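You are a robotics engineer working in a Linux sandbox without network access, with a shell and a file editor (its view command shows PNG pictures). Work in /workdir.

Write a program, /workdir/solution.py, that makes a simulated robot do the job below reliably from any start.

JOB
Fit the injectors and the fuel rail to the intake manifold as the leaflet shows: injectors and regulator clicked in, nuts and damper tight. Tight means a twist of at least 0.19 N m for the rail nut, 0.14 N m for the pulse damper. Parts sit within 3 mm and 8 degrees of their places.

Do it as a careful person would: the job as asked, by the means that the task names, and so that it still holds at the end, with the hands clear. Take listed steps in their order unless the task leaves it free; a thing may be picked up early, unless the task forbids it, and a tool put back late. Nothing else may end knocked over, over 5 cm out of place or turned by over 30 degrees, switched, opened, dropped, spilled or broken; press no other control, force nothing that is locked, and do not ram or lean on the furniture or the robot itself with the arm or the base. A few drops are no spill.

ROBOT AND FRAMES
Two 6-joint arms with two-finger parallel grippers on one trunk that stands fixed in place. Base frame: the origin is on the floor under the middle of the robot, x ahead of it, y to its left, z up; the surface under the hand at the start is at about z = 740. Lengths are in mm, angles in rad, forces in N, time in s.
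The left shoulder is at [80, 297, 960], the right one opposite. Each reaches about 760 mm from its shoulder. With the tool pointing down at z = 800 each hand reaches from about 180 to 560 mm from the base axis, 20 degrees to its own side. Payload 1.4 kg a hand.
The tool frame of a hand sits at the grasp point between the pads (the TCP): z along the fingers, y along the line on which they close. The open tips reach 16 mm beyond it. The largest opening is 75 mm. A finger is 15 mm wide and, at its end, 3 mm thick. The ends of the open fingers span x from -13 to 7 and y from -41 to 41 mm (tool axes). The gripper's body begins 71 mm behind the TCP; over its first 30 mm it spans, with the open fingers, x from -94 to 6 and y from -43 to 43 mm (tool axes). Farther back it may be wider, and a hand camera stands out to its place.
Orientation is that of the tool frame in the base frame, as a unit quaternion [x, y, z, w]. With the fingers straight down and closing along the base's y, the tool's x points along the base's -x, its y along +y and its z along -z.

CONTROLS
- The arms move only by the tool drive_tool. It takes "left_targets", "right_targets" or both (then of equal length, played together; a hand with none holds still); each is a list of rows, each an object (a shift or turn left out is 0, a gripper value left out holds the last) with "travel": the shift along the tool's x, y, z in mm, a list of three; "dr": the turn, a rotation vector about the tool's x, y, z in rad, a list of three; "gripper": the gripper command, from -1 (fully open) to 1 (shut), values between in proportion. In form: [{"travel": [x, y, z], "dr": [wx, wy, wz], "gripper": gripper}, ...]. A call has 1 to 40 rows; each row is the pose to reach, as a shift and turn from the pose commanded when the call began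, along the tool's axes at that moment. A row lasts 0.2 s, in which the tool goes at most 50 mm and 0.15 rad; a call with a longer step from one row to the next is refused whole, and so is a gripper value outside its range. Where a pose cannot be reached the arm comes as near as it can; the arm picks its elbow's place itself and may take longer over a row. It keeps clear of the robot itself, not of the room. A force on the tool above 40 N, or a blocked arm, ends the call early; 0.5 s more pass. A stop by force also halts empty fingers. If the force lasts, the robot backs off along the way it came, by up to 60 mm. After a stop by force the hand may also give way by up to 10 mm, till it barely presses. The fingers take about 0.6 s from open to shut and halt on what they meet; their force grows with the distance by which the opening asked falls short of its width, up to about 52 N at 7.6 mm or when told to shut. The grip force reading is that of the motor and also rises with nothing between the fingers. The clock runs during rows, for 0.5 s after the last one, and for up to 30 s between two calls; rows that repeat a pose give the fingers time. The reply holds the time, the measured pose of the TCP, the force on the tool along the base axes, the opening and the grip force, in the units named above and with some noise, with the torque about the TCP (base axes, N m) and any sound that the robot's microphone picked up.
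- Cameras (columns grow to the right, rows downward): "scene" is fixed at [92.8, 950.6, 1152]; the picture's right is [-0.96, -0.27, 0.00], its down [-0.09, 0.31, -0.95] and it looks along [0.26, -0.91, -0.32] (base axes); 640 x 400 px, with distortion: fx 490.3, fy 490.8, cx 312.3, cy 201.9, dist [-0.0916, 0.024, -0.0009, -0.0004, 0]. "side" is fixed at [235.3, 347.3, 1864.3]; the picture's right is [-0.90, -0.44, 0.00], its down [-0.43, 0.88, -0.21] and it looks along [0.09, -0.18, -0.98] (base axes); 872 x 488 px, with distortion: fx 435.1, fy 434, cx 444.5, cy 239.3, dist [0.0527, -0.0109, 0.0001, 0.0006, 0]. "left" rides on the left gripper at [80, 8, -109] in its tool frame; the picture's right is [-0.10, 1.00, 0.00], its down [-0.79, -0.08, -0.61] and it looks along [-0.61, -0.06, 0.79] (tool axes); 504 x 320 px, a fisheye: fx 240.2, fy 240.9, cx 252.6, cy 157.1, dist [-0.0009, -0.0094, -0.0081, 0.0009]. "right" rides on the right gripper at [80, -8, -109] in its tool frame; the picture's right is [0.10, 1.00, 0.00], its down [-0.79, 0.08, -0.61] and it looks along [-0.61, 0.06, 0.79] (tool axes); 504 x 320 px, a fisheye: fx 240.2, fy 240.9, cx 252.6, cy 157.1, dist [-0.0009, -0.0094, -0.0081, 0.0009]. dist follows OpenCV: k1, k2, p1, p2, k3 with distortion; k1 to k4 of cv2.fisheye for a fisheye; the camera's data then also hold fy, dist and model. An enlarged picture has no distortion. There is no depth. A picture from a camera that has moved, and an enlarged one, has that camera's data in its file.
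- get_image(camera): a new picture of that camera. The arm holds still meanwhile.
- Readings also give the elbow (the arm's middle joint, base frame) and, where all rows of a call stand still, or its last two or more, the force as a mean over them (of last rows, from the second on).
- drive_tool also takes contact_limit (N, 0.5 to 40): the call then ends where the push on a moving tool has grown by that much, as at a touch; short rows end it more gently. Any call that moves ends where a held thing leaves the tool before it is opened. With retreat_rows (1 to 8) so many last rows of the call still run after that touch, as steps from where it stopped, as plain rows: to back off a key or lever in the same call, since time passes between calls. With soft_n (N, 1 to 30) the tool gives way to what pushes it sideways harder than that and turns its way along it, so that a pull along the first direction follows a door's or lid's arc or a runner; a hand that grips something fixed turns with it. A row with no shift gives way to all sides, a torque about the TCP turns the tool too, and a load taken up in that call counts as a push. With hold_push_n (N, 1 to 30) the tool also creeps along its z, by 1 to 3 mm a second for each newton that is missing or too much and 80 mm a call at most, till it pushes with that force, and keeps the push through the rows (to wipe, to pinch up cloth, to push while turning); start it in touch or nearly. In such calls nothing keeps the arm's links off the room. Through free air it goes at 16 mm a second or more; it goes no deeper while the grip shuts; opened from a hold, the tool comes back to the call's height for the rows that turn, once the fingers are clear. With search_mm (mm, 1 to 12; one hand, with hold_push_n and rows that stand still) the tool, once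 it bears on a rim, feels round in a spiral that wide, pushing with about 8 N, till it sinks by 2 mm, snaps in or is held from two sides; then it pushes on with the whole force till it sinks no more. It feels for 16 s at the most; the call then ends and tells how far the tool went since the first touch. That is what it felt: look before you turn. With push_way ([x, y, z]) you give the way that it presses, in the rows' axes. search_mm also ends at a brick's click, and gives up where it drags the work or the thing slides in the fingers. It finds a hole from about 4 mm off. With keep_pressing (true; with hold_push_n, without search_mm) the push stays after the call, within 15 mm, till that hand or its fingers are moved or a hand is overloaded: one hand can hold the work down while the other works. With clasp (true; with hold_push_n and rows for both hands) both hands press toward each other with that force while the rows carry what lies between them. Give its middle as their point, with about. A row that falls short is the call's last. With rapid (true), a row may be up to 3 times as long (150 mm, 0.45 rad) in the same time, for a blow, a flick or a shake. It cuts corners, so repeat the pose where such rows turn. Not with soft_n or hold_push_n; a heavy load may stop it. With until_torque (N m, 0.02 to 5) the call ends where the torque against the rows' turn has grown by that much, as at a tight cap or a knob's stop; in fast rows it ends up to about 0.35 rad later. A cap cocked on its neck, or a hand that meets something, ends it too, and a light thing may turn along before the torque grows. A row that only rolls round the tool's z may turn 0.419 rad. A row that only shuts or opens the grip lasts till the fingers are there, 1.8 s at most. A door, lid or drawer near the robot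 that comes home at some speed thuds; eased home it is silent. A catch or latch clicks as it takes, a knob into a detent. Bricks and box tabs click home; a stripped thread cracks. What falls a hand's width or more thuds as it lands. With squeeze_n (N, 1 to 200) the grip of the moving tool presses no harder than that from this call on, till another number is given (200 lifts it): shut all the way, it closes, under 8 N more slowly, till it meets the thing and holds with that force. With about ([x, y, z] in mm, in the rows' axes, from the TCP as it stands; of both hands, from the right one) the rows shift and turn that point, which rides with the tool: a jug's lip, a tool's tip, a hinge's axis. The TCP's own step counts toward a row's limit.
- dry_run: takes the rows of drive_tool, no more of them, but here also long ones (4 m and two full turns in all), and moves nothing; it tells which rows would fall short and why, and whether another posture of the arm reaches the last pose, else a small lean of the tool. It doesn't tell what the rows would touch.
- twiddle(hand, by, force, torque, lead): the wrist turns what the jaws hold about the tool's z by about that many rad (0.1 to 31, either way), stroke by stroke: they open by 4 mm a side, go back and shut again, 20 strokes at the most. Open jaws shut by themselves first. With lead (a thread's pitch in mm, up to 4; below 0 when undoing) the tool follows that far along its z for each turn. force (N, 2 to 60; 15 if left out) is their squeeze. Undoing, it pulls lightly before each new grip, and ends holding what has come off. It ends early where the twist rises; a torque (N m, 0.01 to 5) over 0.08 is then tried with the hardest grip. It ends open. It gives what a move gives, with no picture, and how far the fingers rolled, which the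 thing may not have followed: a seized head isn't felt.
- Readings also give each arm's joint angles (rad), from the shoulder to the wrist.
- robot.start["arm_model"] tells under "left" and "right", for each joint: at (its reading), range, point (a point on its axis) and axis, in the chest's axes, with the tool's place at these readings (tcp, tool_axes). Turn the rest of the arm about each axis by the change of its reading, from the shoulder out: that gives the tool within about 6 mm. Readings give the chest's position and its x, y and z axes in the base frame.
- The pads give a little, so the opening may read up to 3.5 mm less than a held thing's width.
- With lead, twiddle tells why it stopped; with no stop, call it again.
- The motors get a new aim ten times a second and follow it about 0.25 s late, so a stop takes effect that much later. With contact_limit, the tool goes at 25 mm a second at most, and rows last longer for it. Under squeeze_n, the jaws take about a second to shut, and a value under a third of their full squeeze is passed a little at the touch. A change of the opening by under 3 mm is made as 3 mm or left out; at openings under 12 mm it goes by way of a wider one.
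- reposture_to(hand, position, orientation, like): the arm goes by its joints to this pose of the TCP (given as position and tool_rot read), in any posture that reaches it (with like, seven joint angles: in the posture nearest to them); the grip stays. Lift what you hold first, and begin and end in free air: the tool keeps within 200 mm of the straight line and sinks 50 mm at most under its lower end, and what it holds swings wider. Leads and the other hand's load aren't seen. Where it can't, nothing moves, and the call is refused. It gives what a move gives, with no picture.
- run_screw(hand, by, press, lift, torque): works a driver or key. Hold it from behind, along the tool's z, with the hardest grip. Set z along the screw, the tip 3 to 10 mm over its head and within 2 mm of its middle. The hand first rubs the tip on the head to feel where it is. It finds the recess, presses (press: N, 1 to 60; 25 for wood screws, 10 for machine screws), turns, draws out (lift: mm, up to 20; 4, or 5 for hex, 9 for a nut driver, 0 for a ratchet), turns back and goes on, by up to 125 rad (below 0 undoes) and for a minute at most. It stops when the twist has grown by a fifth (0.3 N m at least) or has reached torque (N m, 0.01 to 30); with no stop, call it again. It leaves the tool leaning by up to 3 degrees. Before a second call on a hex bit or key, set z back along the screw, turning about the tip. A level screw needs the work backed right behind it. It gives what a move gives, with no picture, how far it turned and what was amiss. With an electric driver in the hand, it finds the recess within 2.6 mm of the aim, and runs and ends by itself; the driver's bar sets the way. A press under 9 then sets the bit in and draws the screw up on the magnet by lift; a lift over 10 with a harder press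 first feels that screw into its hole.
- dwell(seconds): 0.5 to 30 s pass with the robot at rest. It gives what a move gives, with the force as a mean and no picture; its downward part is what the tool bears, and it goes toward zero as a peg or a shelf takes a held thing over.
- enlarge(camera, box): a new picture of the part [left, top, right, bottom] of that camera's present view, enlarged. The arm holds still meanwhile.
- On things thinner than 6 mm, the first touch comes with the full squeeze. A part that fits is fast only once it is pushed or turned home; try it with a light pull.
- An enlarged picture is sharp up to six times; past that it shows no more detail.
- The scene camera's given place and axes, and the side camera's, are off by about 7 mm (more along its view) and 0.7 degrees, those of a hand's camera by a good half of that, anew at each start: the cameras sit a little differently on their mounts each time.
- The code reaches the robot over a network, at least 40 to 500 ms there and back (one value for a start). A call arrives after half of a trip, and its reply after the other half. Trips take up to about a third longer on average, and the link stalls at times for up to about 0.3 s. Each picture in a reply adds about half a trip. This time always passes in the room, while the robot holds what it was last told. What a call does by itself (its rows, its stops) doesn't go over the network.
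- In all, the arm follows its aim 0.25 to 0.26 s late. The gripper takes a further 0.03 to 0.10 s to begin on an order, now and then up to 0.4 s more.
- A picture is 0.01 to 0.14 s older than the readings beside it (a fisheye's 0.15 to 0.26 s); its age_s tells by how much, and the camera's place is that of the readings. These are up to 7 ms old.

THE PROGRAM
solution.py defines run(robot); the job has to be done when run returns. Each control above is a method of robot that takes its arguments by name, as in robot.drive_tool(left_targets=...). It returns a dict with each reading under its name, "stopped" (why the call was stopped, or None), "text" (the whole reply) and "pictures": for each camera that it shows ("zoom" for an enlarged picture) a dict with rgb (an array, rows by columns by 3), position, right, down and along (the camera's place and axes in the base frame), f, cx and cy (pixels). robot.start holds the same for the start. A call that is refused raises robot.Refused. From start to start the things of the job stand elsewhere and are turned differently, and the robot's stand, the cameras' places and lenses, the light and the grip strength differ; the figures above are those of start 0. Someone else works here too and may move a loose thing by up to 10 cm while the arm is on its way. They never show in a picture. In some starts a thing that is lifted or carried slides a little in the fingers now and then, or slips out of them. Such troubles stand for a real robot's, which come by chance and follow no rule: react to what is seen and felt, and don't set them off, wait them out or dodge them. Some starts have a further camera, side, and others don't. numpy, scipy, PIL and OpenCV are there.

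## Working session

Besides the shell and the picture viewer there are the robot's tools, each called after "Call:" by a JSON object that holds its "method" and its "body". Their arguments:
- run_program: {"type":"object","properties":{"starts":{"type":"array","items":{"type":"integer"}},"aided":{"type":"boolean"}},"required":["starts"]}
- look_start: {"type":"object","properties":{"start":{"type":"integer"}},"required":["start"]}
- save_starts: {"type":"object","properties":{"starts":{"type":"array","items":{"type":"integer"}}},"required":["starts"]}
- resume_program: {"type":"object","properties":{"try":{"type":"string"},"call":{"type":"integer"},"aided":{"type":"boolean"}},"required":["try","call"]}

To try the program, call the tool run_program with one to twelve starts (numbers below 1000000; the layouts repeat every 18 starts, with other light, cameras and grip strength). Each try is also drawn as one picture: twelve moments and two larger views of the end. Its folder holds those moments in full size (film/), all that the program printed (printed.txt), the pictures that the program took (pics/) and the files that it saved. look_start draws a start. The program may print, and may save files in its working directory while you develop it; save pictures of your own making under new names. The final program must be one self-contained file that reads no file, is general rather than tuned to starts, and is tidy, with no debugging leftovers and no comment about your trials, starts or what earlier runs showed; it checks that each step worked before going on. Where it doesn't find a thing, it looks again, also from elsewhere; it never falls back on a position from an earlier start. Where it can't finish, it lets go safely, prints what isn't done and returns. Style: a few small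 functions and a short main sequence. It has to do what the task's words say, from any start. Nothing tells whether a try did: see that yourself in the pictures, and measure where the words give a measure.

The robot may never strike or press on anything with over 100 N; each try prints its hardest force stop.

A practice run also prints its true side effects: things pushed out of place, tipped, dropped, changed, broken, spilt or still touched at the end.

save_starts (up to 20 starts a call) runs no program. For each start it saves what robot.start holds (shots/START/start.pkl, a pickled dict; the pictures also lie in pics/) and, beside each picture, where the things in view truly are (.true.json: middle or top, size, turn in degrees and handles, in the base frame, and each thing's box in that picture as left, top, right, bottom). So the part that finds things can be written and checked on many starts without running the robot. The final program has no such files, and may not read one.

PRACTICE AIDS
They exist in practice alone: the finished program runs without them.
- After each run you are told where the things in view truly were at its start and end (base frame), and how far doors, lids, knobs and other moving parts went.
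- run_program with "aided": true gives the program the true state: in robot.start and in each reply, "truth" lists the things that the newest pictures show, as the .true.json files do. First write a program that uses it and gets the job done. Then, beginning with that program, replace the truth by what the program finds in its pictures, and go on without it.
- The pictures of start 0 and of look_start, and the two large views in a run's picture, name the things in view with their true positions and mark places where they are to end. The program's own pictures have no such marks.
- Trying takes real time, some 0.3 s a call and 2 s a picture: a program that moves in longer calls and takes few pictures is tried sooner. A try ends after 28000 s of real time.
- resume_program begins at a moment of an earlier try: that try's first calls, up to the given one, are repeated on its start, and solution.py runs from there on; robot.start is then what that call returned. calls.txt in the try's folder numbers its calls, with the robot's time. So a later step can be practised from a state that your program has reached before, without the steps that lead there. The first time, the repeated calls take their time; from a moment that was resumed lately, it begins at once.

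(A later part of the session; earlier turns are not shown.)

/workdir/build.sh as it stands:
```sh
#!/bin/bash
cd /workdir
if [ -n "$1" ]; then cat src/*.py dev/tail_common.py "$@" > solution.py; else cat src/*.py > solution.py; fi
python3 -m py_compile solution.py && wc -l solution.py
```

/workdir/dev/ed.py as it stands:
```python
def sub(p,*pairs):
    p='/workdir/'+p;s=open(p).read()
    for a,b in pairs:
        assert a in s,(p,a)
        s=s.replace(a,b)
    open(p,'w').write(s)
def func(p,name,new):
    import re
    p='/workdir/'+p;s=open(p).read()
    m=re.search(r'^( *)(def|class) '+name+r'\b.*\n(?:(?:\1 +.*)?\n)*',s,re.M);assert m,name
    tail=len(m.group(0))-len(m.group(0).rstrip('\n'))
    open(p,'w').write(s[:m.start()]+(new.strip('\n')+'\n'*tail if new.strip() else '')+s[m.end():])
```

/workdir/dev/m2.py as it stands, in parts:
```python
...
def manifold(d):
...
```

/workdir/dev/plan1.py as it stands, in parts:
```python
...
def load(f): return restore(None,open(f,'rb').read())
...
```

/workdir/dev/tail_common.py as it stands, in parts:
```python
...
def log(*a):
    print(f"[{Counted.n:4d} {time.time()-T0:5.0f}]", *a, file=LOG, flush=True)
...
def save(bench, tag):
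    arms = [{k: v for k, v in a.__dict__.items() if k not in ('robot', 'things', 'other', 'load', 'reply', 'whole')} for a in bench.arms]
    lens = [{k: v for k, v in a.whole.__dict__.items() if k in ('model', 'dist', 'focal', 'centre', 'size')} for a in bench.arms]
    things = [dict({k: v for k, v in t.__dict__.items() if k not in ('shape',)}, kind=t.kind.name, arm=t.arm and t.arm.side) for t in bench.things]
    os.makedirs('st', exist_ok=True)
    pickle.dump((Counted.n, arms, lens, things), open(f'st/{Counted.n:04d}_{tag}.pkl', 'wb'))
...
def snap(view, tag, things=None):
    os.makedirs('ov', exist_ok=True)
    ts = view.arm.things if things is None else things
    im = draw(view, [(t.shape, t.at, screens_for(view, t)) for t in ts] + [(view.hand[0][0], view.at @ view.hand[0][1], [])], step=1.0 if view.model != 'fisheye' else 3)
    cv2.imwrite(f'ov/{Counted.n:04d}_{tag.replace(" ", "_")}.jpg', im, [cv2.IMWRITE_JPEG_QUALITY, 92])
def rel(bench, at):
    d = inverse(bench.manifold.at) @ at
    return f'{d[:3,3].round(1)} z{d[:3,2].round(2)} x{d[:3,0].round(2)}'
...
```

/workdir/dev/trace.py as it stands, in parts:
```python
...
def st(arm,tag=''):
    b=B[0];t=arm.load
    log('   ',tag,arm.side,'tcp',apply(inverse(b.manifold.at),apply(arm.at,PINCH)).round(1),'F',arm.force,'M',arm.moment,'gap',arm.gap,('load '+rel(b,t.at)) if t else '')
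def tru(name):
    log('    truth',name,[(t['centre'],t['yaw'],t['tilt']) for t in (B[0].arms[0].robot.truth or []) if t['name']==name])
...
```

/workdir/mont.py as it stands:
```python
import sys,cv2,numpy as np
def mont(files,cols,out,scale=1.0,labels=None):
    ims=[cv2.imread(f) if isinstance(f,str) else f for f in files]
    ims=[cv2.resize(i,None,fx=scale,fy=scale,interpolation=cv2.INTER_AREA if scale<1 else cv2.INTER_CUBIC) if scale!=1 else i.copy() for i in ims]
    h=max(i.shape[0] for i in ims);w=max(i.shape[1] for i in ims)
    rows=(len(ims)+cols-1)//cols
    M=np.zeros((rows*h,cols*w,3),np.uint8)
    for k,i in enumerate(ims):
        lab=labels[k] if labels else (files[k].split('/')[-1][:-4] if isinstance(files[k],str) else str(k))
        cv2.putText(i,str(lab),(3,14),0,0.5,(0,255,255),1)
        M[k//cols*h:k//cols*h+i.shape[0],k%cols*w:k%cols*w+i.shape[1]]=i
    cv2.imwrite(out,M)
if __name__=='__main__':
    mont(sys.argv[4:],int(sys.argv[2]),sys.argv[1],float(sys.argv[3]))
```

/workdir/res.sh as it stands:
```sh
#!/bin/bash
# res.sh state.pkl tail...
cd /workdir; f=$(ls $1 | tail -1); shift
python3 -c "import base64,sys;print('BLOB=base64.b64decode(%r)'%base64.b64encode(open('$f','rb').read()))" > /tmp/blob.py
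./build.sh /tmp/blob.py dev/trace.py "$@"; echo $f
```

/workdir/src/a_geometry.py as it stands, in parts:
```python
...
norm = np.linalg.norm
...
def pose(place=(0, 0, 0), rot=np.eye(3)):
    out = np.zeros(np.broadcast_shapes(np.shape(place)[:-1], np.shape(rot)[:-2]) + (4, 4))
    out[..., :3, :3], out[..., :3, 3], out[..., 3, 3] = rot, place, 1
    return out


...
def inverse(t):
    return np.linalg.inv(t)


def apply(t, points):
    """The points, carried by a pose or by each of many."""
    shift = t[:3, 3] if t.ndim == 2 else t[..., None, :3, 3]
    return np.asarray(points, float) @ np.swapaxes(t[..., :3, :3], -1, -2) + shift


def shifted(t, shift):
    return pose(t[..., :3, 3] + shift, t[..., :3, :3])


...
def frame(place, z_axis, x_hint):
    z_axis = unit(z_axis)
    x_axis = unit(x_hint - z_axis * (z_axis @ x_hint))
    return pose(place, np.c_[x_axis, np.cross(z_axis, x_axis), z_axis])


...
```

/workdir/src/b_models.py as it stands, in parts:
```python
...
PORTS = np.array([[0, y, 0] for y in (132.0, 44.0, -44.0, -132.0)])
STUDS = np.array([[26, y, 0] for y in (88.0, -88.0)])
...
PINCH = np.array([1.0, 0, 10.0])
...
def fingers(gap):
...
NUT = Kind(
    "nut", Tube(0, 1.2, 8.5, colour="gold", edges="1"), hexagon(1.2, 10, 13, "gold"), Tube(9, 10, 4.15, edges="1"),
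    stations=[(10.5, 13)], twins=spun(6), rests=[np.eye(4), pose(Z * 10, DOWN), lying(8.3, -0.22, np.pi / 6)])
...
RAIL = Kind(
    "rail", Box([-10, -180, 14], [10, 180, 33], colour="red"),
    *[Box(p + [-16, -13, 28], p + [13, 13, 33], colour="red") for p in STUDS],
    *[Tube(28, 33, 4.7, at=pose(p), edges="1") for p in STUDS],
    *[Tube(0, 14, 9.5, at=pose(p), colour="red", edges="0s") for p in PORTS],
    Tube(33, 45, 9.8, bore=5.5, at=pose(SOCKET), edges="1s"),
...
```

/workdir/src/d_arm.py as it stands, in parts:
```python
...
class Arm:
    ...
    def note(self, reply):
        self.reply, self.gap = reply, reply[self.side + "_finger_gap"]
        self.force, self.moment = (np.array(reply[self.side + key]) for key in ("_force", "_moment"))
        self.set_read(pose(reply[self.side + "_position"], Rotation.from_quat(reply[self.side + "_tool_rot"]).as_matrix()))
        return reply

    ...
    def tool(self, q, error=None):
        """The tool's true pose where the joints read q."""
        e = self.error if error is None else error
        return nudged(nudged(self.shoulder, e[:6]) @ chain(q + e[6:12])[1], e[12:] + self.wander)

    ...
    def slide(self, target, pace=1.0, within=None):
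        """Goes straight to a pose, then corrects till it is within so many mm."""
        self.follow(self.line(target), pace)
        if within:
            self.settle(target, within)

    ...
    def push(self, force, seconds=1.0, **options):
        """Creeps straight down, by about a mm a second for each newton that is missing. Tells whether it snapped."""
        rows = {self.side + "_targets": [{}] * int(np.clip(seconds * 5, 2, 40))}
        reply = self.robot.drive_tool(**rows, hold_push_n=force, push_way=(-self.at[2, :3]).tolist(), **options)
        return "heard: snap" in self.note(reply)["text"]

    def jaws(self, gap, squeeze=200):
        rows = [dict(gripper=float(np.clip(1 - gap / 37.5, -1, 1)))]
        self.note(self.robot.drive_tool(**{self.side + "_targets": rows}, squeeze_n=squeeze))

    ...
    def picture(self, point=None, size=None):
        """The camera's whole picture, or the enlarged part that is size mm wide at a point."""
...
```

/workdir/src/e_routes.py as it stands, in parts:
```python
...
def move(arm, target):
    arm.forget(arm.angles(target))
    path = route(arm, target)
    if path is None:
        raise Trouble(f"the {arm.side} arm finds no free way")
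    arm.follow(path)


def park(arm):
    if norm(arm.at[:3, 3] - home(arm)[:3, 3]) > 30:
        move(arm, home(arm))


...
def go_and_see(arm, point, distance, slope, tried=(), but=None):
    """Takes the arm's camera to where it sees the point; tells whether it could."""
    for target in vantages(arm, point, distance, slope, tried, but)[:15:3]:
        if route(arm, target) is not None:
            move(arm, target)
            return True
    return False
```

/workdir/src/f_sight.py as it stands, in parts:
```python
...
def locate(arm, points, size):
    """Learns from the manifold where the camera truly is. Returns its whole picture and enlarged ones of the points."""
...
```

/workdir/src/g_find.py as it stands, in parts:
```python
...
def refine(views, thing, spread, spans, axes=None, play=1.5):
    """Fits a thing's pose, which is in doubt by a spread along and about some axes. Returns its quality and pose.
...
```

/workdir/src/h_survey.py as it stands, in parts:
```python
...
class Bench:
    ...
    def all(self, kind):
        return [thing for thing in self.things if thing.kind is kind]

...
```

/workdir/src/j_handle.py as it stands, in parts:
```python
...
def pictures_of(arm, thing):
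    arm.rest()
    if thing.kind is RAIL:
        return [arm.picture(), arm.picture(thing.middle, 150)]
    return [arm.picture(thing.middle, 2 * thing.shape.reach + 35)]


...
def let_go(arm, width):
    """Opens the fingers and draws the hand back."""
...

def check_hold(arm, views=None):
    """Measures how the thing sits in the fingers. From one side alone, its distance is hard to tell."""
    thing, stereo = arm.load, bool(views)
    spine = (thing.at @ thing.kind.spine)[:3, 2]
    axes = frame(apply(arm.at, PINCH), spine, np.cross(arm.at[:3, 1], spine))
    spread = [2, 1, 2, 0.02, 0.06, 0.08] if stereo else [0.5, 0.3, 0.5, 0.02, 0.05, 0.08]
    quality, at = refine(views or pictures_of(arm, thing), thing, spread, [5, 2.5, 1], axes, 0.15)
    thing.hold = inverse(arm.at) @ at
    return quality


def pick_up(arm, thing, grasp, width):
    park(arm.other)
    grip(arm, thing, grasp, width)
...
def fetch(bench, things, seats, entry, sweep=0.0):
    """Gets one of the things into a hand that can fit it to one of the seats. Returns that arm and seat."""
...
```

```bash
cd /workdir; cat runs/015_start0/log.txt | cut -c1-170 | grep -v "look\|gripped"
```

```text
[ 129     3] grip left seal h13 t0.00 [ 25.5 299.8  24.4] z[-0.01 -0.    1.  ] x[-1.   -0.   -0.01]
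[ 147    17]   hold left 0.73 [-0.3  1.3 -0.3 -0.   0.8  1.7] gap 20.0
[ 153    28]   locate right 0.71 [-1.1  1.3 -1.3]
[ 156    31]   locate left 0.76 [ 1.9 -0.  -1.1]
[ 157    32]   hold left 0.64 [-0.3 -1.7  2.4 -1.2  1.   0.1] gap 20.0
[ 165    39]   locate left 0.77 [ 0.  -0.1  0.2]
[ 166    40]   hold left 0.63 [-0.1 -0.   0.  -0.1  0.3  0. ] gap 20.0
[ 174    47]   locate left 0.77 [-0.4 -0.  -0.3]
[ 175    48]   hold left 0.63 [ 0.3  0.4 -0.5 -0.  -0.1  0. ] gap 20.0
[ 175    48]     lined left tcp [  0.1 132.   60.5] F [-0.9  0.   0.5] M [ 0.01 -0.02 -0.01] gap 20.0 load [  0.2 132.2  49.1] z[-0.  0.  1.] x[ 0.71 -0.71  0.  ]
[ 176    51]     p7 left tcp [ -0.1 130.3  52.2] F [-0.1  0.4  7.6] M [0.17 0.1  0.  ] gap 20.0 load [  0.1 130.5  40.7] z[-0.  0.  1.] x[ 0.7  -0.71  0.01]
[ 177    53]     p1 left tcp [  0.1 130.   52.9] F [-0.5  0.2  3.3] M [ 0.09  0.05 -0.01] gap 20.0 load [  0.3 130.2  41.4] z[-0.  0.  1.] x[ 0.7  -0.71  0.01]
[ 181    57]   see 0.77 [  1.1 131.4  42.1] z[-0.01 -0.01  1.  ] x[ 0.7  -0.71  0.  ]
[ 181    57]     truth injector seal [([427.0, 391.0, 772.0], -90.0, 0), ([452.0, 359.0, 772.0], -90.0, 0), ([428.0, 327.0, 772.0], -90.0, 0), ([425.0, 132.0, 789.0], 46.
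[ 182    61] grip left seal h13 t0.00 [ 24.4 363.6  24.7] z[-0.01 -0.01  1.  ] x[-1.   -0.   -0.01]
[ 200    73]   hold left 0.77 [-0.2  1.1 -0.4  0.7  0.3  1.3] gap 20.8
[ 205    82]   locate right 0.73 [ 1.7 -1.9 -2.2]
[ 208    86]   locate left 0.62 [-3.7 -2.1  0.6]
[ 209    87]   hold left 0.65 [ 0.2 -1.   1.7 -0.4 -0.7  0.1] gap 20.8
[ 217    94]   locate left 0.62 [-1.7  0.2 -0.9]
[ 218    96]   hold left 0.57 [ 0.6 -0.4  0.7  0.3 -0.5 -0.1] gap 20.8
[ 226   103]   locate left 0.63 [-1.7  1.4 -1.2]
[ 227   105]   hold left 0.60 [-0.1 -0.2  0.6  0.4  0.6  0. ] gap 20.8
[ 235   112]   locate left 0.63 [-0.9  1.2 -0.4]
[ 236   113]   hold left 0.63 [-0.1  0.  -0.3 -0.5  0.1  0. ] gap 20.8
[ 236   113]     lined left tcp [-0.3 43.8 60.2] F [0.  0.3 0.2] M [-0.01  0.03  0.02] gap 20.8 load [-0.1 44.6 49.5] z[-0.01 -0.    1.  ] x[-0.71  0.7  -0.  ]
[ 237   115]     p7 left tcp [ 1.  44.3 51.2] F [-2.8  1.5  7.4] M [-0.01  0.12  0.  ] gap 20.8 load [ 1.2 45.2 40.5] z[-0.01 -0.01  1.  ] x[-0.71  0.7  -0.  ]
[ 238   116]     p1 left tcp [ 1.2 44.5 52.1] F [ 0.2 -0.7  4.7] M [ 0.04  0.1  -0.01] gap 20.8 load [ 1.5 45.4 41.4] z[-0.02 -0.01  1.  ] x[-0.71  0.7  -0.  ]
[ 242   119]   see 0.76 [-0.1 44.8 42.3] z[ 0.01 -0.01  1.  ] x[-0.71  0.7   0.02]
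[ 242   119]     truth injector seal [([427.0, 391.0, 772.0], -90.0, 0), ([425.0, 44.0, 789.0], -133.0, 0), ([428.0, 327.0, 772.0], -90.0, 0), ([425.0, 132.0, 789.0], 46.
[ 243   123] grip left seal h13 t0.00 [  0.4 396.1  24.8] z[-0.03 -0.02  1.  ] x[-1.    0.02 -0.03]
[ 256   131]   hold left 0.73 [-0.2 -0.2 -1.  -0.6 -0.4 -0.2] gap 20.0
[ 262   140]   locate right 0.70 [2.7 0.8 0.2]
[ 265   143]   locate left 0.58 [-0.3  2.  -2.1]
[ 266   144]   hold left 0.65 [ 0.6  0.1  1.1 -0.4 -0.   0. ] gap 20.0
[ 271   148]   locate left 0.61 [ 0.8  1.8 -0.1]
[ 272   150]   hold left 0.65 [ 0.2 -0.   0.3 -0.1 -0.1  0. ] gap 20.0
[ 280   157]   locate left 0.59 [-0.4  0.5 -0.2]
[ 281   158]   hold left 0.64 [-0.2  0.1 -0.1 -0.   0.1  0. ] gap 20.0
[ 287   163]   locate left 0.60 [-0.4  0.3 -0. ]
[ 288   164]   hold left 0.63 [ 0.  -0.1  0.1 -0.3 -0.1  0. ] gap 20.0
[ 288   164]     lined left tcp [ -0.3 -43.5  61.8] F [ 0.9  0.2 -0.6] M [ 0.03  0.02 -0.01] gap 20.0 load [ -0.5 -44.   49.1] z[ 0. -0.  1.] x[-0.86 -0.5   0.  ]
[ 289   167]     p7 left tcp [  0.5 -44.2  53.7] F [1.1 0.6 7.2] M [ 0.13 -0.05  0.  ] gap 20.0 load [  0.2 -44.6  41. ] z[ 0.01 -0.    1.  ] x[-0.86 -0.5   0.  ]
[ 290   169]     p1 left tcp [  0.7 -44.3  54.1] F [-3.6  3.4  2.8] M [0.02 0.01 0.01] gap 20.0 load [  0.4 -44.7  41.4] z[ 0.01 -0.    1.  ] x[-0.86 -0.5   0.  ]
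[ 294   172]   see 0.67 [ -2.3 -46.1  43.8] z[0.1  0.17 0.98] x[-0.85 -0.49  0.17]
[ 294   172]     truth injector seal [([425.0, -44.0, 791.0], -61.0, 10), ([425.0, 44.0, 789.0], -133.0, 0), ([428.0, 327.0, 772.0], -90.0, 0), ([425.0, 132.0, 789.0], 46
[ 295   174] grip left seal h13 t0.45 [  1.6 332.1  24.1] z[-0.04 -0.01  1.  ] x[-1.    0.02 -0.04]
[ 311   184]   hold left 0.71 [-0.9  0.  -0.2 -0.5  0.3 -0.2] gap 20.8
[ 317   194]   locate right 0.72 [ 0.3 -1.5 -0.3]
[ 320   196]   locate left 0.74 [-4.8  0.4 -2.2]
[ 321   197]   hold left 0.60 [ 2.4 -0.2  1.4 -0.4 -1.7 -0.2] gap 20.8
[ 329   204]   locate left 0.76 [-0.5 -0.9 -0.2]
[ 330   205]   hold left 0.58 [ 0.   0.   0.1 -0.2 -0.2 -0. ] gap 20.8
[ 336   210]   locate left 0.75 [-0.2 -0.1  0.3]
[ 337   211]   hold left 0.64 [-0.2 -0.2 -0.1 -0.1  0.4 -0.1] gap 20.8
[ 337   211]     lined left tcp [   1.2 -132.8   62.2] F [0.3 0.2 0.4] M [ 0.03 -0.02 -0.01] gap 20.8 load [   0.4 -132.4   50.4] z[-0.01  0.01  1.  ] x[-0.87  0.5  -0.01
[ 338   213]     p7 left tcp [   0.5 -132.8   54.6] F [ 0.4 -1.7  8.5] M [0.25 0.06 0.01] gap 20.8 load [  -0.3 -132.3   42.7] z[-0.01  0.    1.  ] x[-0.87  0.5  -0.01]
[ 339   215]     p1 left tcp [   0.8 -132.8   55.1] F [-2.9  4.1  3.7] M [ 0.03 -0.06  0.03] gap 20.8 load [  -0.  -132.3   43.2] z[-0.01  0.    1.  ] x[-0.87  0.5  -0.01
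[ 343   218]   see 0.67 [  -0.3 -135.1   44.5] z[-0.12  0.11  0.99] x[-0.86  0.49 -0.16]
[ 343   218]     truth injector seal [([425.0, -44.0, 791.0], -61.0, 10), ([425.0, 44.0, 789.0], -133.0, 0), ([425.0, -132.0, 791.0], -121.0, 10), ([425.0, 132.0, 789.0],
[ 344   226] grip left injector h27 t1.50 [-63.6 349.8  10.3] z[-0.23 -0.97  0.  ] x[-0.97  0.23  0.06]
[ 360   235]   hold left 0.63 [-0.   0.3  0.8  0.2 -0.5  1.7] gap 15.7
[ 363   239]   hold left 0.58 [ 0.  -0.2  0.2  0.  -0.1 -1.7] gap 15.7
[ 363   239] grip right injector h72 t0.00 [ 43.2  47.5 235.6] z[-0.8  -0.55  0.25] x[-0.51  0.39 -0.77]
[ 383   252]   hold right 0.55 [ 1.5 -0.7 -0.3  0.3 -0.7  0.7] gap 9.7
[ 389   259]   locate left 0.76 [ 0.1  0.7 -0.8]
[ 392   261]   locate right 0.69 [-0.6 -0.2  0.4]
[ 393   262]   hold right 0.54 [ 1.8 -1.6  0.6 -0.9 -1.3 -1.9] gap 9.7
[ 401   266]   locate right 0.69 [-0.4 -0.4 -0.2]
[ 402   267]   hold right 0.54 [ 0.3  0.   0.1 -0.  -0.2  0.1] gap 9.7
[ 402   267]     lined right tcp [ -0.4 -42.9 132.1] F [-1.  -1.4  0.2] M [-0.02 -0.01  0.03] gap 9.7 load [  0.6 -44.   60.3] z[-0. -0.  1.] x[1. 0. 0.]
[ 403   269]     p7 right tcp [ -0.5 -41.7 108.2] F [0.3 1.2 8.3] M [0.   0.18 0.02] gap 9.7 load [  0.1 -43.3  36.4] z[0.01 0.   1.  ] x[ 1.    0.   -0.01]
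[ 404   270]    !! drive_tool None {} ['heard: snap']
[ 404   270]     p24 True right tcp [ -1.3 -42.4 104.4] F [-3.5  1.5 24.1] M [-0.03  0.28 -0.05] gap 9.7 load [ -0.6 -44.3  32.6] z[0.   0.01 1.  ] x[ 1.  0. -0.]
[ 405   271]     p1 right tcp [ -1.  -41.5 107.5] F [-3.6 -0.7  4.5] M [-0.02 -0.12  0.02] gap 9.7 load [ -0.1 -43.3  35.8] z[0. 0. 1.] x[ 1.  0. -0.]
[ 409   273]   see 0.58 [  0.7 -44.1  36.1] z[-0.01  0.    1.  ] x[1.   0.01 0.01]
[ 409   273]     truth fuel injector [([416.0, -44.0, 816.0], -89.0, 0), ([533.0, 253.0, 749.0], -42.0, 90), ([297.0, 401.0, 749.0], -86.0, 90), ([378.0, 73.0, 753.0], -1
[ 411   280] grip left injector h27 t1.80 [-95.5 418.   11.9] z[-1.   -0.07  0.01] x[-0.07  0.99  0.1 ]
[ 425   289]   hold left 0.65 [-0.8 -0.8  0.5  0.3  1.1 -0.9] gap 15.9
[ 428   293]   hold left 0.65 [ 0.4 -0.6 -0.  -0.3 -0.5 -2.1] gap 15.9
[ 428   293] grip right injector h72 t0.00 [ 14.4  95.8 186.4] z[-0.56 -0.81  0.18] x[-0.77  0.43 -0.48]
[ 447   311]   hold right 0.58 [ 1.2 -1.1  1.2 -0.2  0.1  1.7] gap 10.0
[ 454   328]   locate left 0.75 [-3.7  0.9  0.2]
[ 457   330]   locate right 0.74 [ 0.1  0.6 -0.6]
[ 458   331]   hold right 0.56 [-0.9 -0.7  1.5 -0.9  0.5 -0.6] gap 10.0
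[ 466   337]   locate right 0.75 [ 2.1 -0.6  0.4]
[ 467   337]   hold right 0.57 [-0.2  0.1  0.   0.1 -0.   0.1] gap 10.0
[ 472   341]   locate right 0.75 [ 1.4 -0.2 -0.1]
[ 473   342]   hold right 0.57 [ 0.  -0.1 -0.  -0.  -0.  -0. ] gap 10.0
[ 479   345]   locate right 0.75 [1.2 0.3 0.3]
[ 480   346]   hold right 0.56 [-0.1  0.  -0.1  0.1  0.1  0.2] gap 10.0
[ 488   351]   locate right 0.74 [ 0.7  1.2 -0.2]
[ 489   352]   hold right 0.57 [ 0.1 -0.1 -0.4  0.1  0.  -0.2] gap 10.0
[ 489   352]     lined right tcp [  -0.3 -130.7  125.8] F [ 0.3 -0.1 -0.6] M [ 0.02 -0.02  0.  ] gap 10.0 load [   0.3 -131.4   56. ] z[ 0. -0.  1.] x[ 1.  0. -0.]
[ 490   356]     p7 right tcp [  -2.  -130.9  105.1] F [ 0.3 -0.7  9.1] M [-0.12  0.04  0.01] gap 10.0 load [  -1.5 -131.6   35.3] z[ 0.01 -0.    1.  ] x[ 1.    0.   -0.0
[ 491   357]    !! drive_tool None {} ['heard: snap']
[ 491   357]     p24 True right tcp [  -3.  -131.4  101.8] F [ 1.  -3.7 23.7] M [-0.35  0.19  0.03] gap 10.0 load [  -2.8 -131.6   32. ] z[ 0.01 -0.01  1.  ] x[ 1.    0. 
[ 492   359]     p1 right tcp [  -2.  -131.   104.4] F [-2.9 -2.7  3.5] M [ 0.09  0.12 -0.02] gap 10.0 load [  -1.6 -131.4   34.6] z[ 0.01 -0.01  1.  ] x[ 1.    0.   -0.0
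[ 496   361]   see 0.58 [   0.4 -131.7   35.2] z[ 0.01 -0.    1.  ] x[ 1.    0.   -0.01]
[ 496   362]     truth fuel injector [([416.0, -44.0, 816.0], -89.0, 0), ([533.0, 253.0, 749.0], -42.0, 90), ([416.0, -132.0, 816.0], -90.0, 0), ([378.0, 73.0, 753.0], -1
[ 497   366] grip right injector h27 t1.50 [-61.6 113.1   8.8] z[ 0.13 -0.99  0.01] x[-0.93 -0.13 -0.33]
[ 518   379]   hold right 0.56 [ 1.6  4.   0.9  4.3 -2.   2. ] gap 15.7
[ 522   386]   hold right 0.63 [ 0.6  1.  -0.6  0.   0.   0.1] gap 15.7
[ 522   386] grip left injector h72 t0.30 [  5.4 -73.7 330.7] z[-0.74  0.62  0.25] x[0.65 0.57 0.5 ]
[ 539   402]   hold left 0.66 [ 4.7  0.4 -0.2  0.2 -3.5  0.3] gap 10.0
[ 545   413]   locate right 0.70 [-1.6 -0.1 -1.2]
[ 548   416]   locate left 0.76 [-1.   0.3  0.6]
[ 549   417]   hold left 0.53 [-3.5  0.8 -1.1  0.8  3.7  0.2] gap 10.0
[ 557   424]   locate left 0.76 [0.2 0.3 0.1]
[ 558   425]   hold left 0.57 [ 0.3 -0.1  0.1 -0.  -0.3  0.2] gap 10.0
[ 558   425]     lined left tcp [ -1.3 132.  134.4] F [ 0.1 -0.1  0.2] M [-0.01  0.04  0.01] gap 10.0 load [  0.5 131.8  60.9] z[-0.  0.  1.] x[1. 0. 0.]
[ 559   428]     p7 left tcp [ -1.5 132.2 110.3] F [-1.   0.   7.2] M [0.09 0.02 0.01] gap 10.0 load [  0.  132.   36.9] z[-0.  0.  1.] x[1. 0. 0.]
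[ 560   430]    !! drive_tool None {} ['heard: snap']
[ 560   430]     p24 True left tcp [ -2.4 131.8 106.8] F [-3.7  1.7 23.1] M [0.28 0.11 0.05] gap 10.0 load [ -0.7 131.6  33.4] z[-0.  0.  1.] x[1. 0. 0.]
[ 561   431]     p1 left tcp [ -1.6 132.1 109.5] F [-3.7  1.6  4.5] M [ 0.06 -0.1   0.  ] gap 10.0 load [  0.1 131.9  36. ] z[-0.  0.  1.] x[1. 0. 0.]
[ 565   434]   see 0.63 [ -0.8 131.4  36.6] z[ 0.01 -0.01  1.  ] x[ 1.    0.   -0.01]
[ 565   434]     truth fuel injector [([416.0, -44.0, 816.0], -89.0, 0), ([533.0, 253.0, 749.0], -42.0, 90), ([416.0, -132.0, 816.0], -90.0, 0), ([416.0, 132.0, 816.0], -
[ 566   437] grip left injector h27 t1.20 [141.2 280.7   9.5] z[-0.66 -0.75 -0.01] x[ 0.74 -0.66  0.1 ]
[ 586   450]   hold left 0.57 [-0.2 -0.9  1.7  0.4  0.7 -0.7] gap 15.7
[ 589   454]   hold left 0.55 [-0.3 -0.3  0.1 -0.3  0.1 -0.1] gap 15.7
[ 589   454] grip right injector h72 t0.30 [ 38.2   5.2 202.1] z[-0.6  -0.57  0.56] x[ 0.79 -0.53  0.31]
[ 606   471]   hold right 0.64 [ 3.4 -0.3  0.1 -0.4 -3.1  0.6] gap 10.0
[ 611   479]   locate left 0.75 [-0.9 -0.5  1.7]
[ 614   483]   locate right 0.74 [-0.6 -1.1 -0.8]
[ 615   484]   hold right 0.54 [-1.3  0.1  2.1  0.2 -0.6 -1. ] gap 10.0
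[ 623   492]   locate right 0.74 [-0.2  0.8 -0.3]
[ 624   493]   hold right 0.55 [ 0.1 -0.3 -0.2 -0.4  0.1 -0.1] gap 10.0
[ 632   500]   locate right 0.74 [0.8 1.2 0.2]
[ 633   501]   hold right 0.54 [ 0.2  0.2 -0.1  0.2 -0.   2.2] gap 10.0
[ 641   508]   locate right 0.74 [ 0.2  0.9 -0.3]
[ 642   510]   hold right 0.54 [ 0.1  0.  -0.  -0.  -0.  -0.6] gap 10.0
[ 642   510]     lined right tcp [  2.7  44.1 127.7] F [-3.1 -3.5 -0.6] M [ 0.01 -0.01  0.01] gap 10.0 load [ 0.3 44.4 57.6] z[0. 0. 1.] x[ 1.   -0.01 -0.  ]
[ 643   513]     p7 right tcp [  2.1  43.1 106.6] F [0.7 1.4 9.1] M [-0.14  0.12 -0.04] gap 10.0 load [-0.6 43.4 36.4] z[ 0.01 -0.    1.  ] x[ 1.   -0.01 -0.01]
[ 644   515]    !! drive_tool None {} ['heard: snap']
[ 644   515]     p24 True right tcp [  1.   42.7 102.8] F [-3.7 -2.7 22.3] M [-0.26  0.08 -0.03] gap 10.0 load [-1.6 43.  32.7] z[ 0.01 -0.    1.  ] x[ 1.   -0.01 -0.01]
[ 645   516]     p1 right tcp [  1.3  43.5 106.2] F [-3.2 -2.7  2.2] M [ 0.03 -0.1   0.  ] gap 10.0 load [-1.4 43.8 36.1] z[0.01 0.   1.  ] x[ 1.   -0.01 -0.01]
[ 649   519]   see 0.59 [-1.5 45.8 37. ] z[0.01 0.   1.  ] x[ 1.   -0.01 -0.01]
[ 649   519]     truth fuel injector [([416.0, -44.0, 816.0], -89.0, 0), ([416.0, 44.0, 816.0], -92.0, 0), ([416.0, -132.0, 816.0], -90.0, 0), ([416.0, 132.0, 816.0], -90
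[ 650   523] grip right spacer h27 t0.15 [-106.  -249.2   24.7] z[0.02 0.01 1.  ] x[-1.   -0.01  0.02]
[ 665   533]   hold right 0.66 [ 0.3 -0.6 -0.3  0.1  0.2 -1.7] gap 17.6
[ 671   541]   locate left 0.68 [-4.3  3.7 -1.2]
[ 674   544]   locate right 0.71 [-1.4 -1.5 -0.7]
[ 675   545]   hold right 0.61 [-0.2  0.7  2.9 -1.   0.4 -0. ] gap 17.6
[ 683   552]   locate right 0.71 [0.4 0.5 1.4]
[ 684   553]   hold right 0.62 [-0.1  0.   0.1  0.   0.2 -0. ] gap 17.6
[ 684   553]     lined right tcp [ 26.1 -88.  179.2] F [-2.7 -1.9 -1.1] M [ 0.   -0.02 -0.03] gap 17.6 load [ 26.3 -88.4 154.8] z[-0.01 -0.01  1.  ] x[-0.7  -0.71 -0.01]
[ 687   564]     p7 right tcp [ 25.7 -87.1 122. ] F [-3.7  0.5  8. ] M [0.09 0.05 0.03] gap 17.6 load [ 25.6 -87.9  97.6] z[0.01 0.   1.  ] x[-0.71 -0.71  0.01]
[ 688   565]     p1 right tcp [ 25.7 -86.9 123.5] F [-4.5 -0.7  1.3] M [ 0.03 -0.01 -0.03] gap 17.6 load [ 25.7 -87.6  99.1] z[0.   0.01 1.  ] x[-0.71 -0.71  0.01]
[ 690   566]     truth rail spacer [([452.0, -88.0, 855.0], -57.0, 0), ([308.0, -297.0, 783.0], -103.0, 0)]
[ 690   567] grip right spacer h27 t0.45 [-116.4 -298.1   24.7] z[0.02 0.01 1.  ] x[-1.    0.01  0.02]
[ 708   579]   hold right 0.71 [-0.  -0.6 -0.2 -2.  -1.  -0.4] gap 17.6
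[ 714   589]   locate left 0.73 [-2.9 -0.8  4.4]
[ 717   593]   locate right 0.69 [ 0.  -0.5 -3. ]
[ 718   594]   hold right 0.56 [ 1.9 -2.6  1.4 -0.5 -0.1  0. ] gap 17.6
[ 726   601]   locate right 0.69 [-0.7  0.4  1. ]
[ 727   602]   hold right 0.56 [-0.5  0.8 -0.   0.9  0.5 -0. ] gap 17.6
[ 735   609]   locate right 0.69 [ 1.2 -0.4 -1. ]
[ 736   610]   hold right 0.58 [ 0.1 -0.1  0.8  1.4  0.7  0. ] gap 17.6
[ 744   616]   locate right 0.69 [0.1 0.  1.8]
[ 745   617]   hold right 0.59 [ 0.1 -0.1  0.7  0.8  0.6  0.1] gap 17.6
[ 745   617]     lined right tcp [ 27.6  90.8 177.7] F [-2.6 -3.4 -0.4] M [ 0.   -0.04 -0.02] gap 17.6 load [ 25.7  88.6 153.4] z[-0.01 -0.01  1.  ] x[ 0.26 -0.97 -0.01]
[ 747   626]     p7 right tcp [ 28.5  88.2 121. ] F [-1.1 -0.1 10.5] M [-0.02 -0.03 -0.02] gap 17.6 load [26.3 85.8 96.7] z[-0. -0.  1.] x[ 0.26 -0.97 -0.  ]
[ 748   627]     p1 right tcp [ 28.3  88.8 122. ] F [-2.5 -2.3  3.2] M [-0.04  0.    0.01] gap 17.6 load [26.1 86.4 97.7] z[-0. -0.  1.] x[ 0.26 -0.97 -0.  ]
[ 750   629]     truth rail spacer [([452.0, -88.0, 855.0], -57.0, 0), ([451.0, 87.0, 855.0], 2.0, 0)]
[ 750   629] grip right rail h-18 t1.80 [-127.4   38.4   13.3] z[-0.    0.01  1.  ] x[1. 0. 0.]
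[ 770   643]   hold right 0.65 [ 0.7  0.  -0.  -1.8 -1.1 -0.1] gap 19.7
[ 776   654]   locate left 0.73 [-0.9  0.5  1.2]
[ 780   658]   locate right 0.71 [1.7 2.6 4.7]
[ 782   660]   hold right 0.56 [-1.   1.3 -1.   1.1  1.6 -0.2] gap 19.7
[ 791   669]   locate right 0.73 [-0.7 -1.1 -0.7]
[ 793   671]   hold right 0.58 [-1.  -3.4  0.1  0.1  1.7  0.1] gap 19.7
[ 799   678]   locate right 0.68 [ 2.2 -6.4  7.6]
[ 801   680]   hold right 0.42 [-1.   4.7 -1.   0.7  1.5  0. ] gap 19.7
[ 810   690]   locate right 0.69 [ 4.9 -2.7  1.4]
[ 812   693]   hold right 0.44 [ 3.3  1.1 -0.3 -0.3 -6.  -0.1] gap 19.7
[ 821   704]   locate right 0.65 [ 0.5 -2.3 -1.7]
[ 823   706]   hold right 0.40 [-4.9  1.4 -2.8  1.2  8.1 -0.5] gap 19.7
[ 828   712]     lined right tcp [ -2.3 -24.3 150.9] F [ 0.8  2.9 -1.3] M [0.03 0.   0.47] gap 19.7 load [ -4.4  -2.2 121.1] z[0.02 0.01 1.  ] x[ 1.    0.01 -0.02]
[ 829   715]     p7 right tcp [ -2.1 -24.3 147.6] F [-5.6 -1.8  6.3] M [ 0.07 -0.01  0.41] gap 19.7 load [ -4.2  -2.1 117.9] z[0.02 0.01 1.  ] x[ 1.    0.01 -0.02]
[ 830   717]     p12 False right tcp [ -2.1 -24.3 146.8] F [-6.1 -2.  11.5] M [ 0.04 -0.16  0.45] gap 19.7 load [ -4.2  -2.1 117.1] z[0.02 0.01 1.  ] x[ 1.    0.01 -0.02]
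[ 831   718]     p18 False right tcp [ -1.9 -24.5 145.5] F [-7.2 -2.  16.2] M [ 0.06 -0.14  0.48] gap 19.7 load [ -3.9  -2.4 115.8] z[0.02 0.01 1.  ] x[ 1.    0.01 -0.02]
[ 832   720]     p24 False right tcp [ -1.8 -24.8 145. ] F [-8.1 -1.9 19.7] M [ 0.   -0.1   0.47] gap 19.7 load [ -3.9  -2.7 115.3] z[0.02 0.01 1.  ] x[ 1.    0.01 -0.02]
[ 833   721]     p30 False right tcp [ -1.9 -24.9 143.7] F [-9.5 -3.3 26.1] M [ 0.02 -0.19  0.42] gap 19.7 load [ -3.9  -2.8 113.9] z[0.01 0.01 1.  ] x[ 1.    0.01 -0.01]
[ 834   723]     p1 right tcp [ -1.7 -24.1 147.7] F [-8.  -3.2  1.5] M [-0.12 -0.11  0.43] gap 19.7 load [ -3.8  -1.8 118. ] z[0.02 0.01 1.  ] x[ 1.    0.01 -0.02]
[ 836   725]     truth fuel rail [([428.0, 0.0, 876.0], -90.0, 27)]
```

```bash
cd /workdir; ls runs/015_start0/ov | tail -32; ls runs/015_start0/st | tail -5; tail -32 runs/015_start0/log.txt | cut -c1-170 | head -8; cd runs/015_start0/ov; python3 ../../../mont.py /tmp/a.png 4 0.8 0782_hold*.jpg 0793_hold*.jpg 0801_hold*.jpg
```

```text
0718_hold0.jpg
0718_hold1.jpg
0727_hold0.jpg
0727_hold1.jpg
0736_hold0.jpg
0736_hold1.jpg
0745_hold0.jpg
0745_hold1.jpg
0755_look.jpg
0763_look.jpg
0770_hold0.jpg
0770_hold1.jpg
0782_hold0.jpg
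0782_hold1.jpg
0782_hold2.jpg
0782_hold3.jpg
0793_hold0.jpg
0793_hold1.jpg
0793_hold2.jpg
0793_hold3.jpg
0801_hold0.jpg
0801_hold1.jpg
0801_hold2.jpg
0801_hold3.jpg
0812_hold0.jpg
0812_hold1.jpg
0812_hold2.jpg
0812_hold3.jpg
0823_hold0.jpg
0823_hold1.jpg
0823_hold2.jpg
0823_hold3.jpg
0750_spacer.pkl
0770_fetched.pkl
0828_lined.pkl
0836_end.pkl
0836_rail.pkl
[ 735   609]   locate right 0.69 [ 1.2 -0.4 -1. ]
[ 736   610]   hold right 0.58 [ 0.1 -0.1  0.8  1.4  0.7  0. ] gap 17.6
[ 744   616]   locate right 0.69 [0.1 0.  1.8]
[ 745   617]   hold right 0.59 [ 0.1 -0.1  0.7  0.8  0.6  0.1] gap 17.6
[ 745   617]     lined right tcp [ 27.6  90.8 177.7] F [-2.6 -3.4 -0.4] M [ 0.   -0.04 -0.02] gap 17.6 load [ 25.7  88.6 153.4] z[-0.01 -0.01  1.  ] x[ 0.26 -0.97 -0.01]
[ 747   626]     p7 right tcp [ 28.5  88.2 121. ] F [-1.1 -0.1 10.5] M [-0.02 -0.03 -0.02] gap 17.6 load [26.3 85.8 96.7] z[-0. -0.  1.] x[ 0.26 -0.97 -0.  ]
[ 748   627]     p1 right tcp [ 28.3  88.8 122. ] F [-2.5 -2.3  3.2] M [-0.04  0.    0.01] gap 17.6 load [26.1 86.4 97.7] z[-0. -0.  1.] x[ 0.26 -0.97 -0.  ]
[ 750   629]     truth rail spacer [([452.0, -88.0, 855.0], -57.0, 0), ([451.0, 87.0, 855.0], 2.0, 0)]
```

View /tmp/a.png

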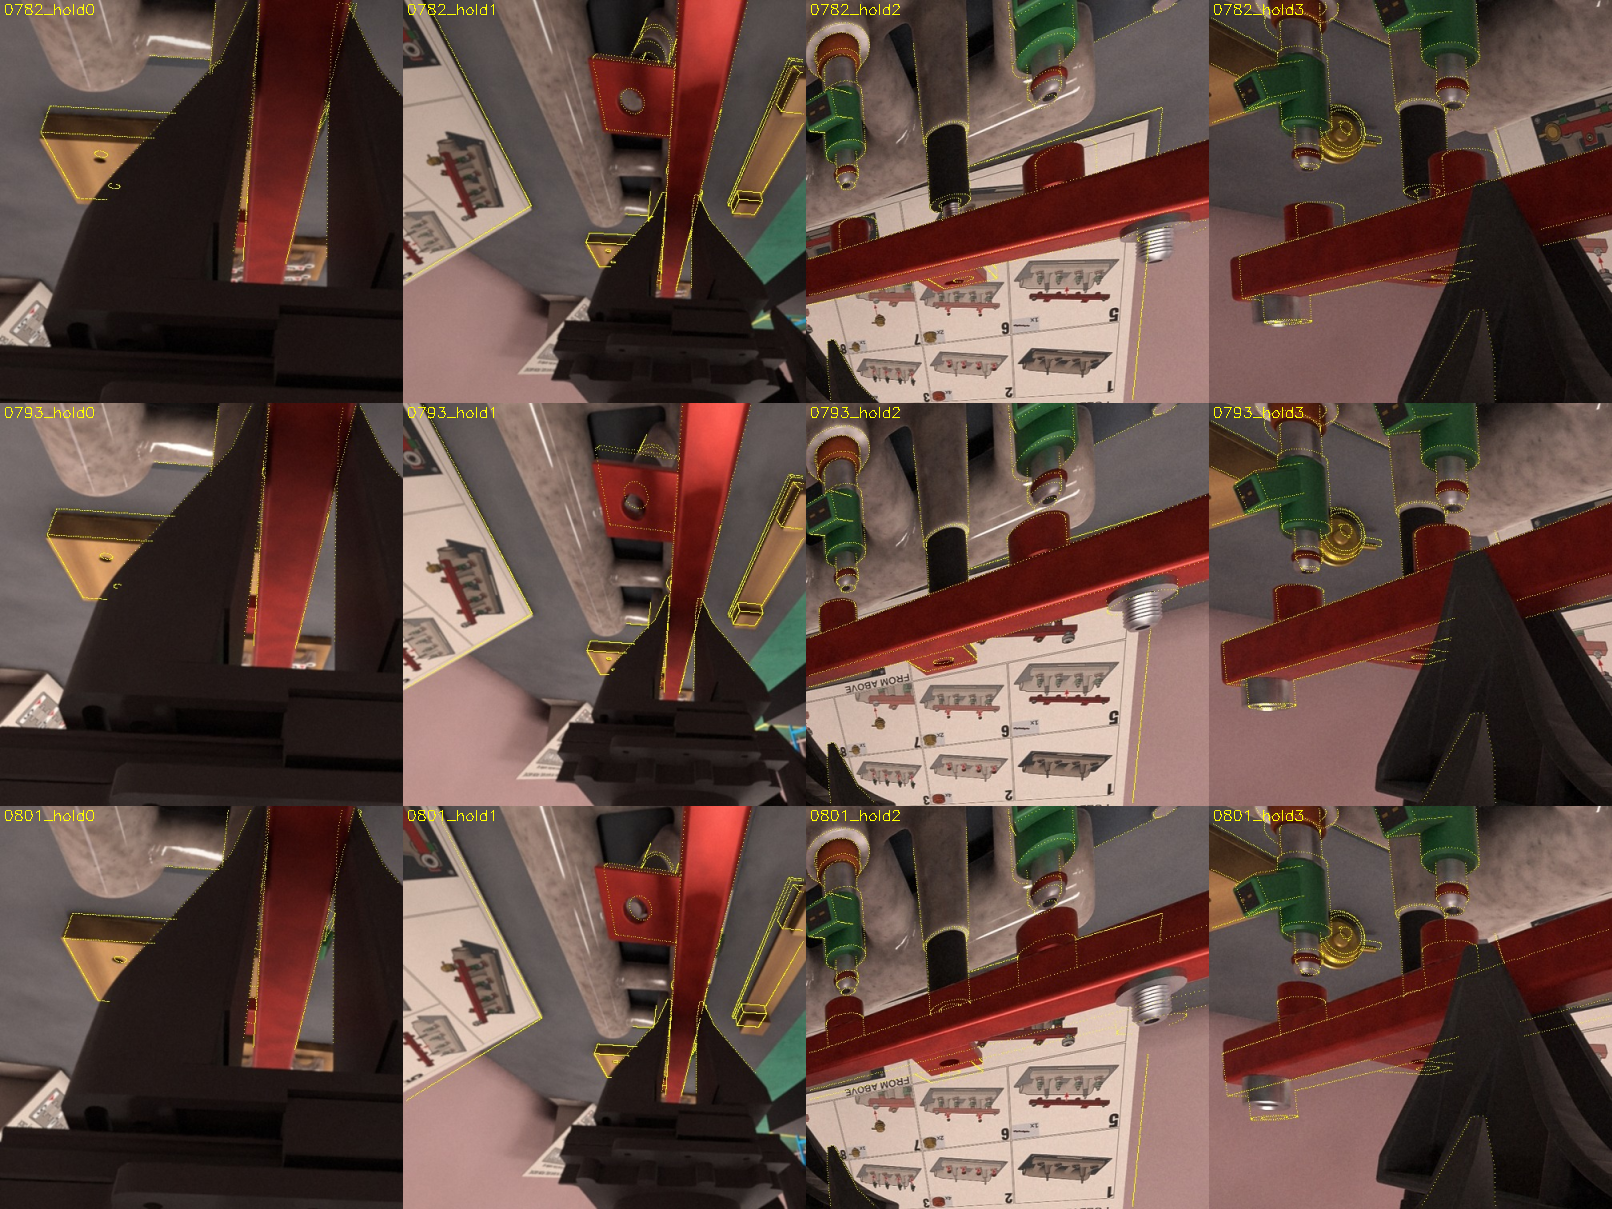

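```bash
cd /workdir; cat > /tmp/e.py <<'EOF'
import sys;sys.path.insert(0,'dev')
from ed import *
func('src/j_handle.py','check_hold','''
def check_hold(arm, views=None):
    """Measures how the thing sits in the fingers. From one side alone, its distance is hard to tell."""
    thing, stereo = arm.load, bool(views)
    spine = (thing.at @ thing.kind.spine)[:3, 2]
    axes = frame(apply(arm.at, PINCH), spine, np.cross(arm.at[:3, 1], spine))
    spread, spans = [2, 1, 2, 0.02, 0.06, 0.08] if stereo else [0.5, 0.3, 0.5, 0.02, 0.05, 0.08], [5, 2.5, 1]
    if thing.kind is RAIL:
        spread, spans = [1 + 2 * stereo, 0.5, 2 + 3 * stereo, 0.01, 0.05, 0.03], [14, 8, 4, 2, 1]
    quality, at = refine(views or pictures_of(arm, thing), thing, spread, spans, axes, 0.15)
    thing.hold = inverse(arm.at) @ at
    return quality
''')
func('src/j_handle.py','misfit','''
def feet(kind, at):
    """The lowest points on a thing's upright axes."""
    points = PORTS if kind is RAIL else np.zeros((1, 3))
    return apply(at, points + Z * kind.shape.high[2] * (at[2, 2] < 0))
''')
func('src/j_handle.py','line_up','''
def line_up(arm, seat, entry, within=0.6):
    """Brings the held thing to just over the height at which it enters its seat, seen by both hands' cameras."""
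    thing, watcher, kind = arm.load, arm.other, arm.load.kind
    marks = apply(shifted(seat, Z * entry), STUDS + Z * 20 if kind is RAIL else [thing.shape.middle])
    size, height = min(2 * thing.shape.reach + 50, 190), 18 if kind is RAIL else 10
    park(watcher)
    move(arm, shifted(seat, Z * (entry + height)) @ inverse(thing.hold))
    watching = go_and_see(watcher, np.mean([*feet(kind, seat) + Z * entry, *marks], 0), 260, 0.55,
                          [(arm.at @ arm.mount)[:3, 3]], thing)
    if watching:
        locate(watcher, marks, size)
    for count in range(7):
        expected = feet(kind, thing.at)
        views = locate(arm, marks, size)[1:] + [watcher.picture(mark, size) for mark in marks if watching]
        check_hold(arm, views)
        off = feet(kind, thing.at) - feet(kind, seat)
        if height < 8 and norm(off[:, :2], axis=1).max() < within + 0.1 * count and np.ptp(off[:, 2]) < 3:
            break
        height = np.clip(1.5 + norm(feet(kind, thing.at) - expected, axis=1).max(), 2.5, height)
        arm.slide(shifted(seat, Z * (entry + height)) @ inverse(thing.hold), 0.5, 0.5)
''')
sub('src/d_arm.py',('''    def jaws(self''','''    def relax(self):
        """Gives way till nothing pushes on the tool."""
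        self.note(self.robot.drive_tool(**{self.side + "_targets": [{}] * 6}, soft_n=1))

    def jaws(self'''))
EOF
python3 /tmp/e.py
cat > dev/e3.py <<'EOF'
def body(b):
    seat=b.manifold.at@pose(Z*103);t=b.all(RAIL)[0];arm=t.arm
    line_up(arm,seat,17,.9);st(arm,'lined');save(b,'lined')
    arm.push(7,3.5);st(arm,'p7')
    for f in (12,18,24,30):
        s=arm.push(f);st(arm,f'p{f} {s}')
        vs=[arm.other.picture(m,190) for m in apply(seat,STUDS+Z*20)];q,at=refine(vs,t,[1,1,4,.05,.02,.01],[6,3,1],play=.1);log('  seen',f'{q:.2f}',rel(b,at));tru('fuel rail')
    arm.relax();st(arm,'relaxed')
    let_go(arm,arm.width);t.fitted=True;t.rest=seat
    [snap(arm.other.picture(m,190),f'end{i}') for i,m in enumerate(apply(seat,STUDS+Z*20))];tru('fuel rail');save(b,'rail')
    seats=b.manifold.at@pose(STUDS+Z*148)
    arm,seat=fetch(b,b.all(NUT),seats,0,1.05);t=arm.load;save(b,'fetched')
    line_up(arm,seat,0,.5);st(arm,'lined');save(b,'lined')
EOF
./res.sh 'runs/015_start0/st/0770*' dev/e3.py
```

```text
1709 solution.py
runs/015_start0/st/0770_fetched.pkl
```

Call:
{"method": "resume_program", "body": {"try": "015_start0", "call": 770, "aided": true}}

```text
start 0: the program ran to its end; ended at 1234 s after 113 calls; force stops 0; side effects: fr nut0 is still touched; picture: runs/016_start0/film.png
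truly, at the start (base frame, mm): injector seal middle [427.0, 391.0, 772.0], turned -90.0 degrees; injector seal middle [452.0, 359.0, 772.0], turned -90.0 degrees; injector seal middle [428.0, 327.0, 772.0], turned -90.0 degrees; injector seal middle [452.0, 295.0, 772.0], turned -90.0 degrees; rail spacer middle [319.0, -248.0, 783.0], turned -103.0 degrees; rail spacer middle [308.0, -297.0, 783.0], turned -103.0 degrees; fuel rail middle [314.0, 38.0, 777.0], turned -90.0 degrees; fuel injector middle [364.0, 306.0, 749.0], turned -13.0 degrees; fuel injector middle [533.0, 253.0, 749.0], turned -42.0 degrees; fuel injector middle [297.0, 401.0, 749.0], turned -86.0 degrees; fuel injector middle [378.0, 73.0, 753.0], turned -173.0 degrees; rail nut middle [377.0, -261.0, 771.0], turned -103.0 degrees; rail nut middle [366.0, -310.0, 771.0], turned -103.0 degrees; pressure regulator middle [573.0, -301.0, 758.0], turned 25.0 degrees; pulse damper middle [328.0, -346.0, 781.0], turned -103.0 degrees; yellow nut driver middle [441.0, -365.0, 808.0], turned -103.0 degrees
truly, at the end (base frame, mm): injector seal middle [425.0, -44.0, 789.0], turned -62.0 degrees; injector seal middle [425.0, 44.0, 789.0], turned -134.0 degrees; injector seal middle [425.0, -132.0, 789.0], turned -124.0 degrees; injector seal middle [425.0, 132.0, 789.0], turned 47.0 degrees; rail spacer middle [451.0, -89.0, 855.0], turned -57.0 degrees; rail spacer middle [451.0, 87.0, 855.0], turned 2.0 degrees; fuel rail middle [439.0, 0.0, 867.0], turned -90.0 degrees; fuel injector middle [416.0, -44.0, 816.0], turned -89.0 degrees; fuel injector middle [416.0, 44.0, 816.0], turned -92.0 degrees; fuel injector middle [416.0, -132.0, 816.0], turned -90.0 degrees; fuel injector middle [416.0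, 132.0, 816.0], turned -90.0 degrees; rail nut middle [450.0, -86.0, 900.0], turned -14.0 degrees; rail nut middle [366.0, -310.0, 771.0], turned -103.0 degrees; pressure regulator middle [573.0, -301.0, 758.0], turned 25.0 degrees; pulse damper middle [328.0, -346.0, 781.0], turned -103.0 degrees; rail rest middle [300.0, 38.0, 754.0], turned -90.0 degrees
```

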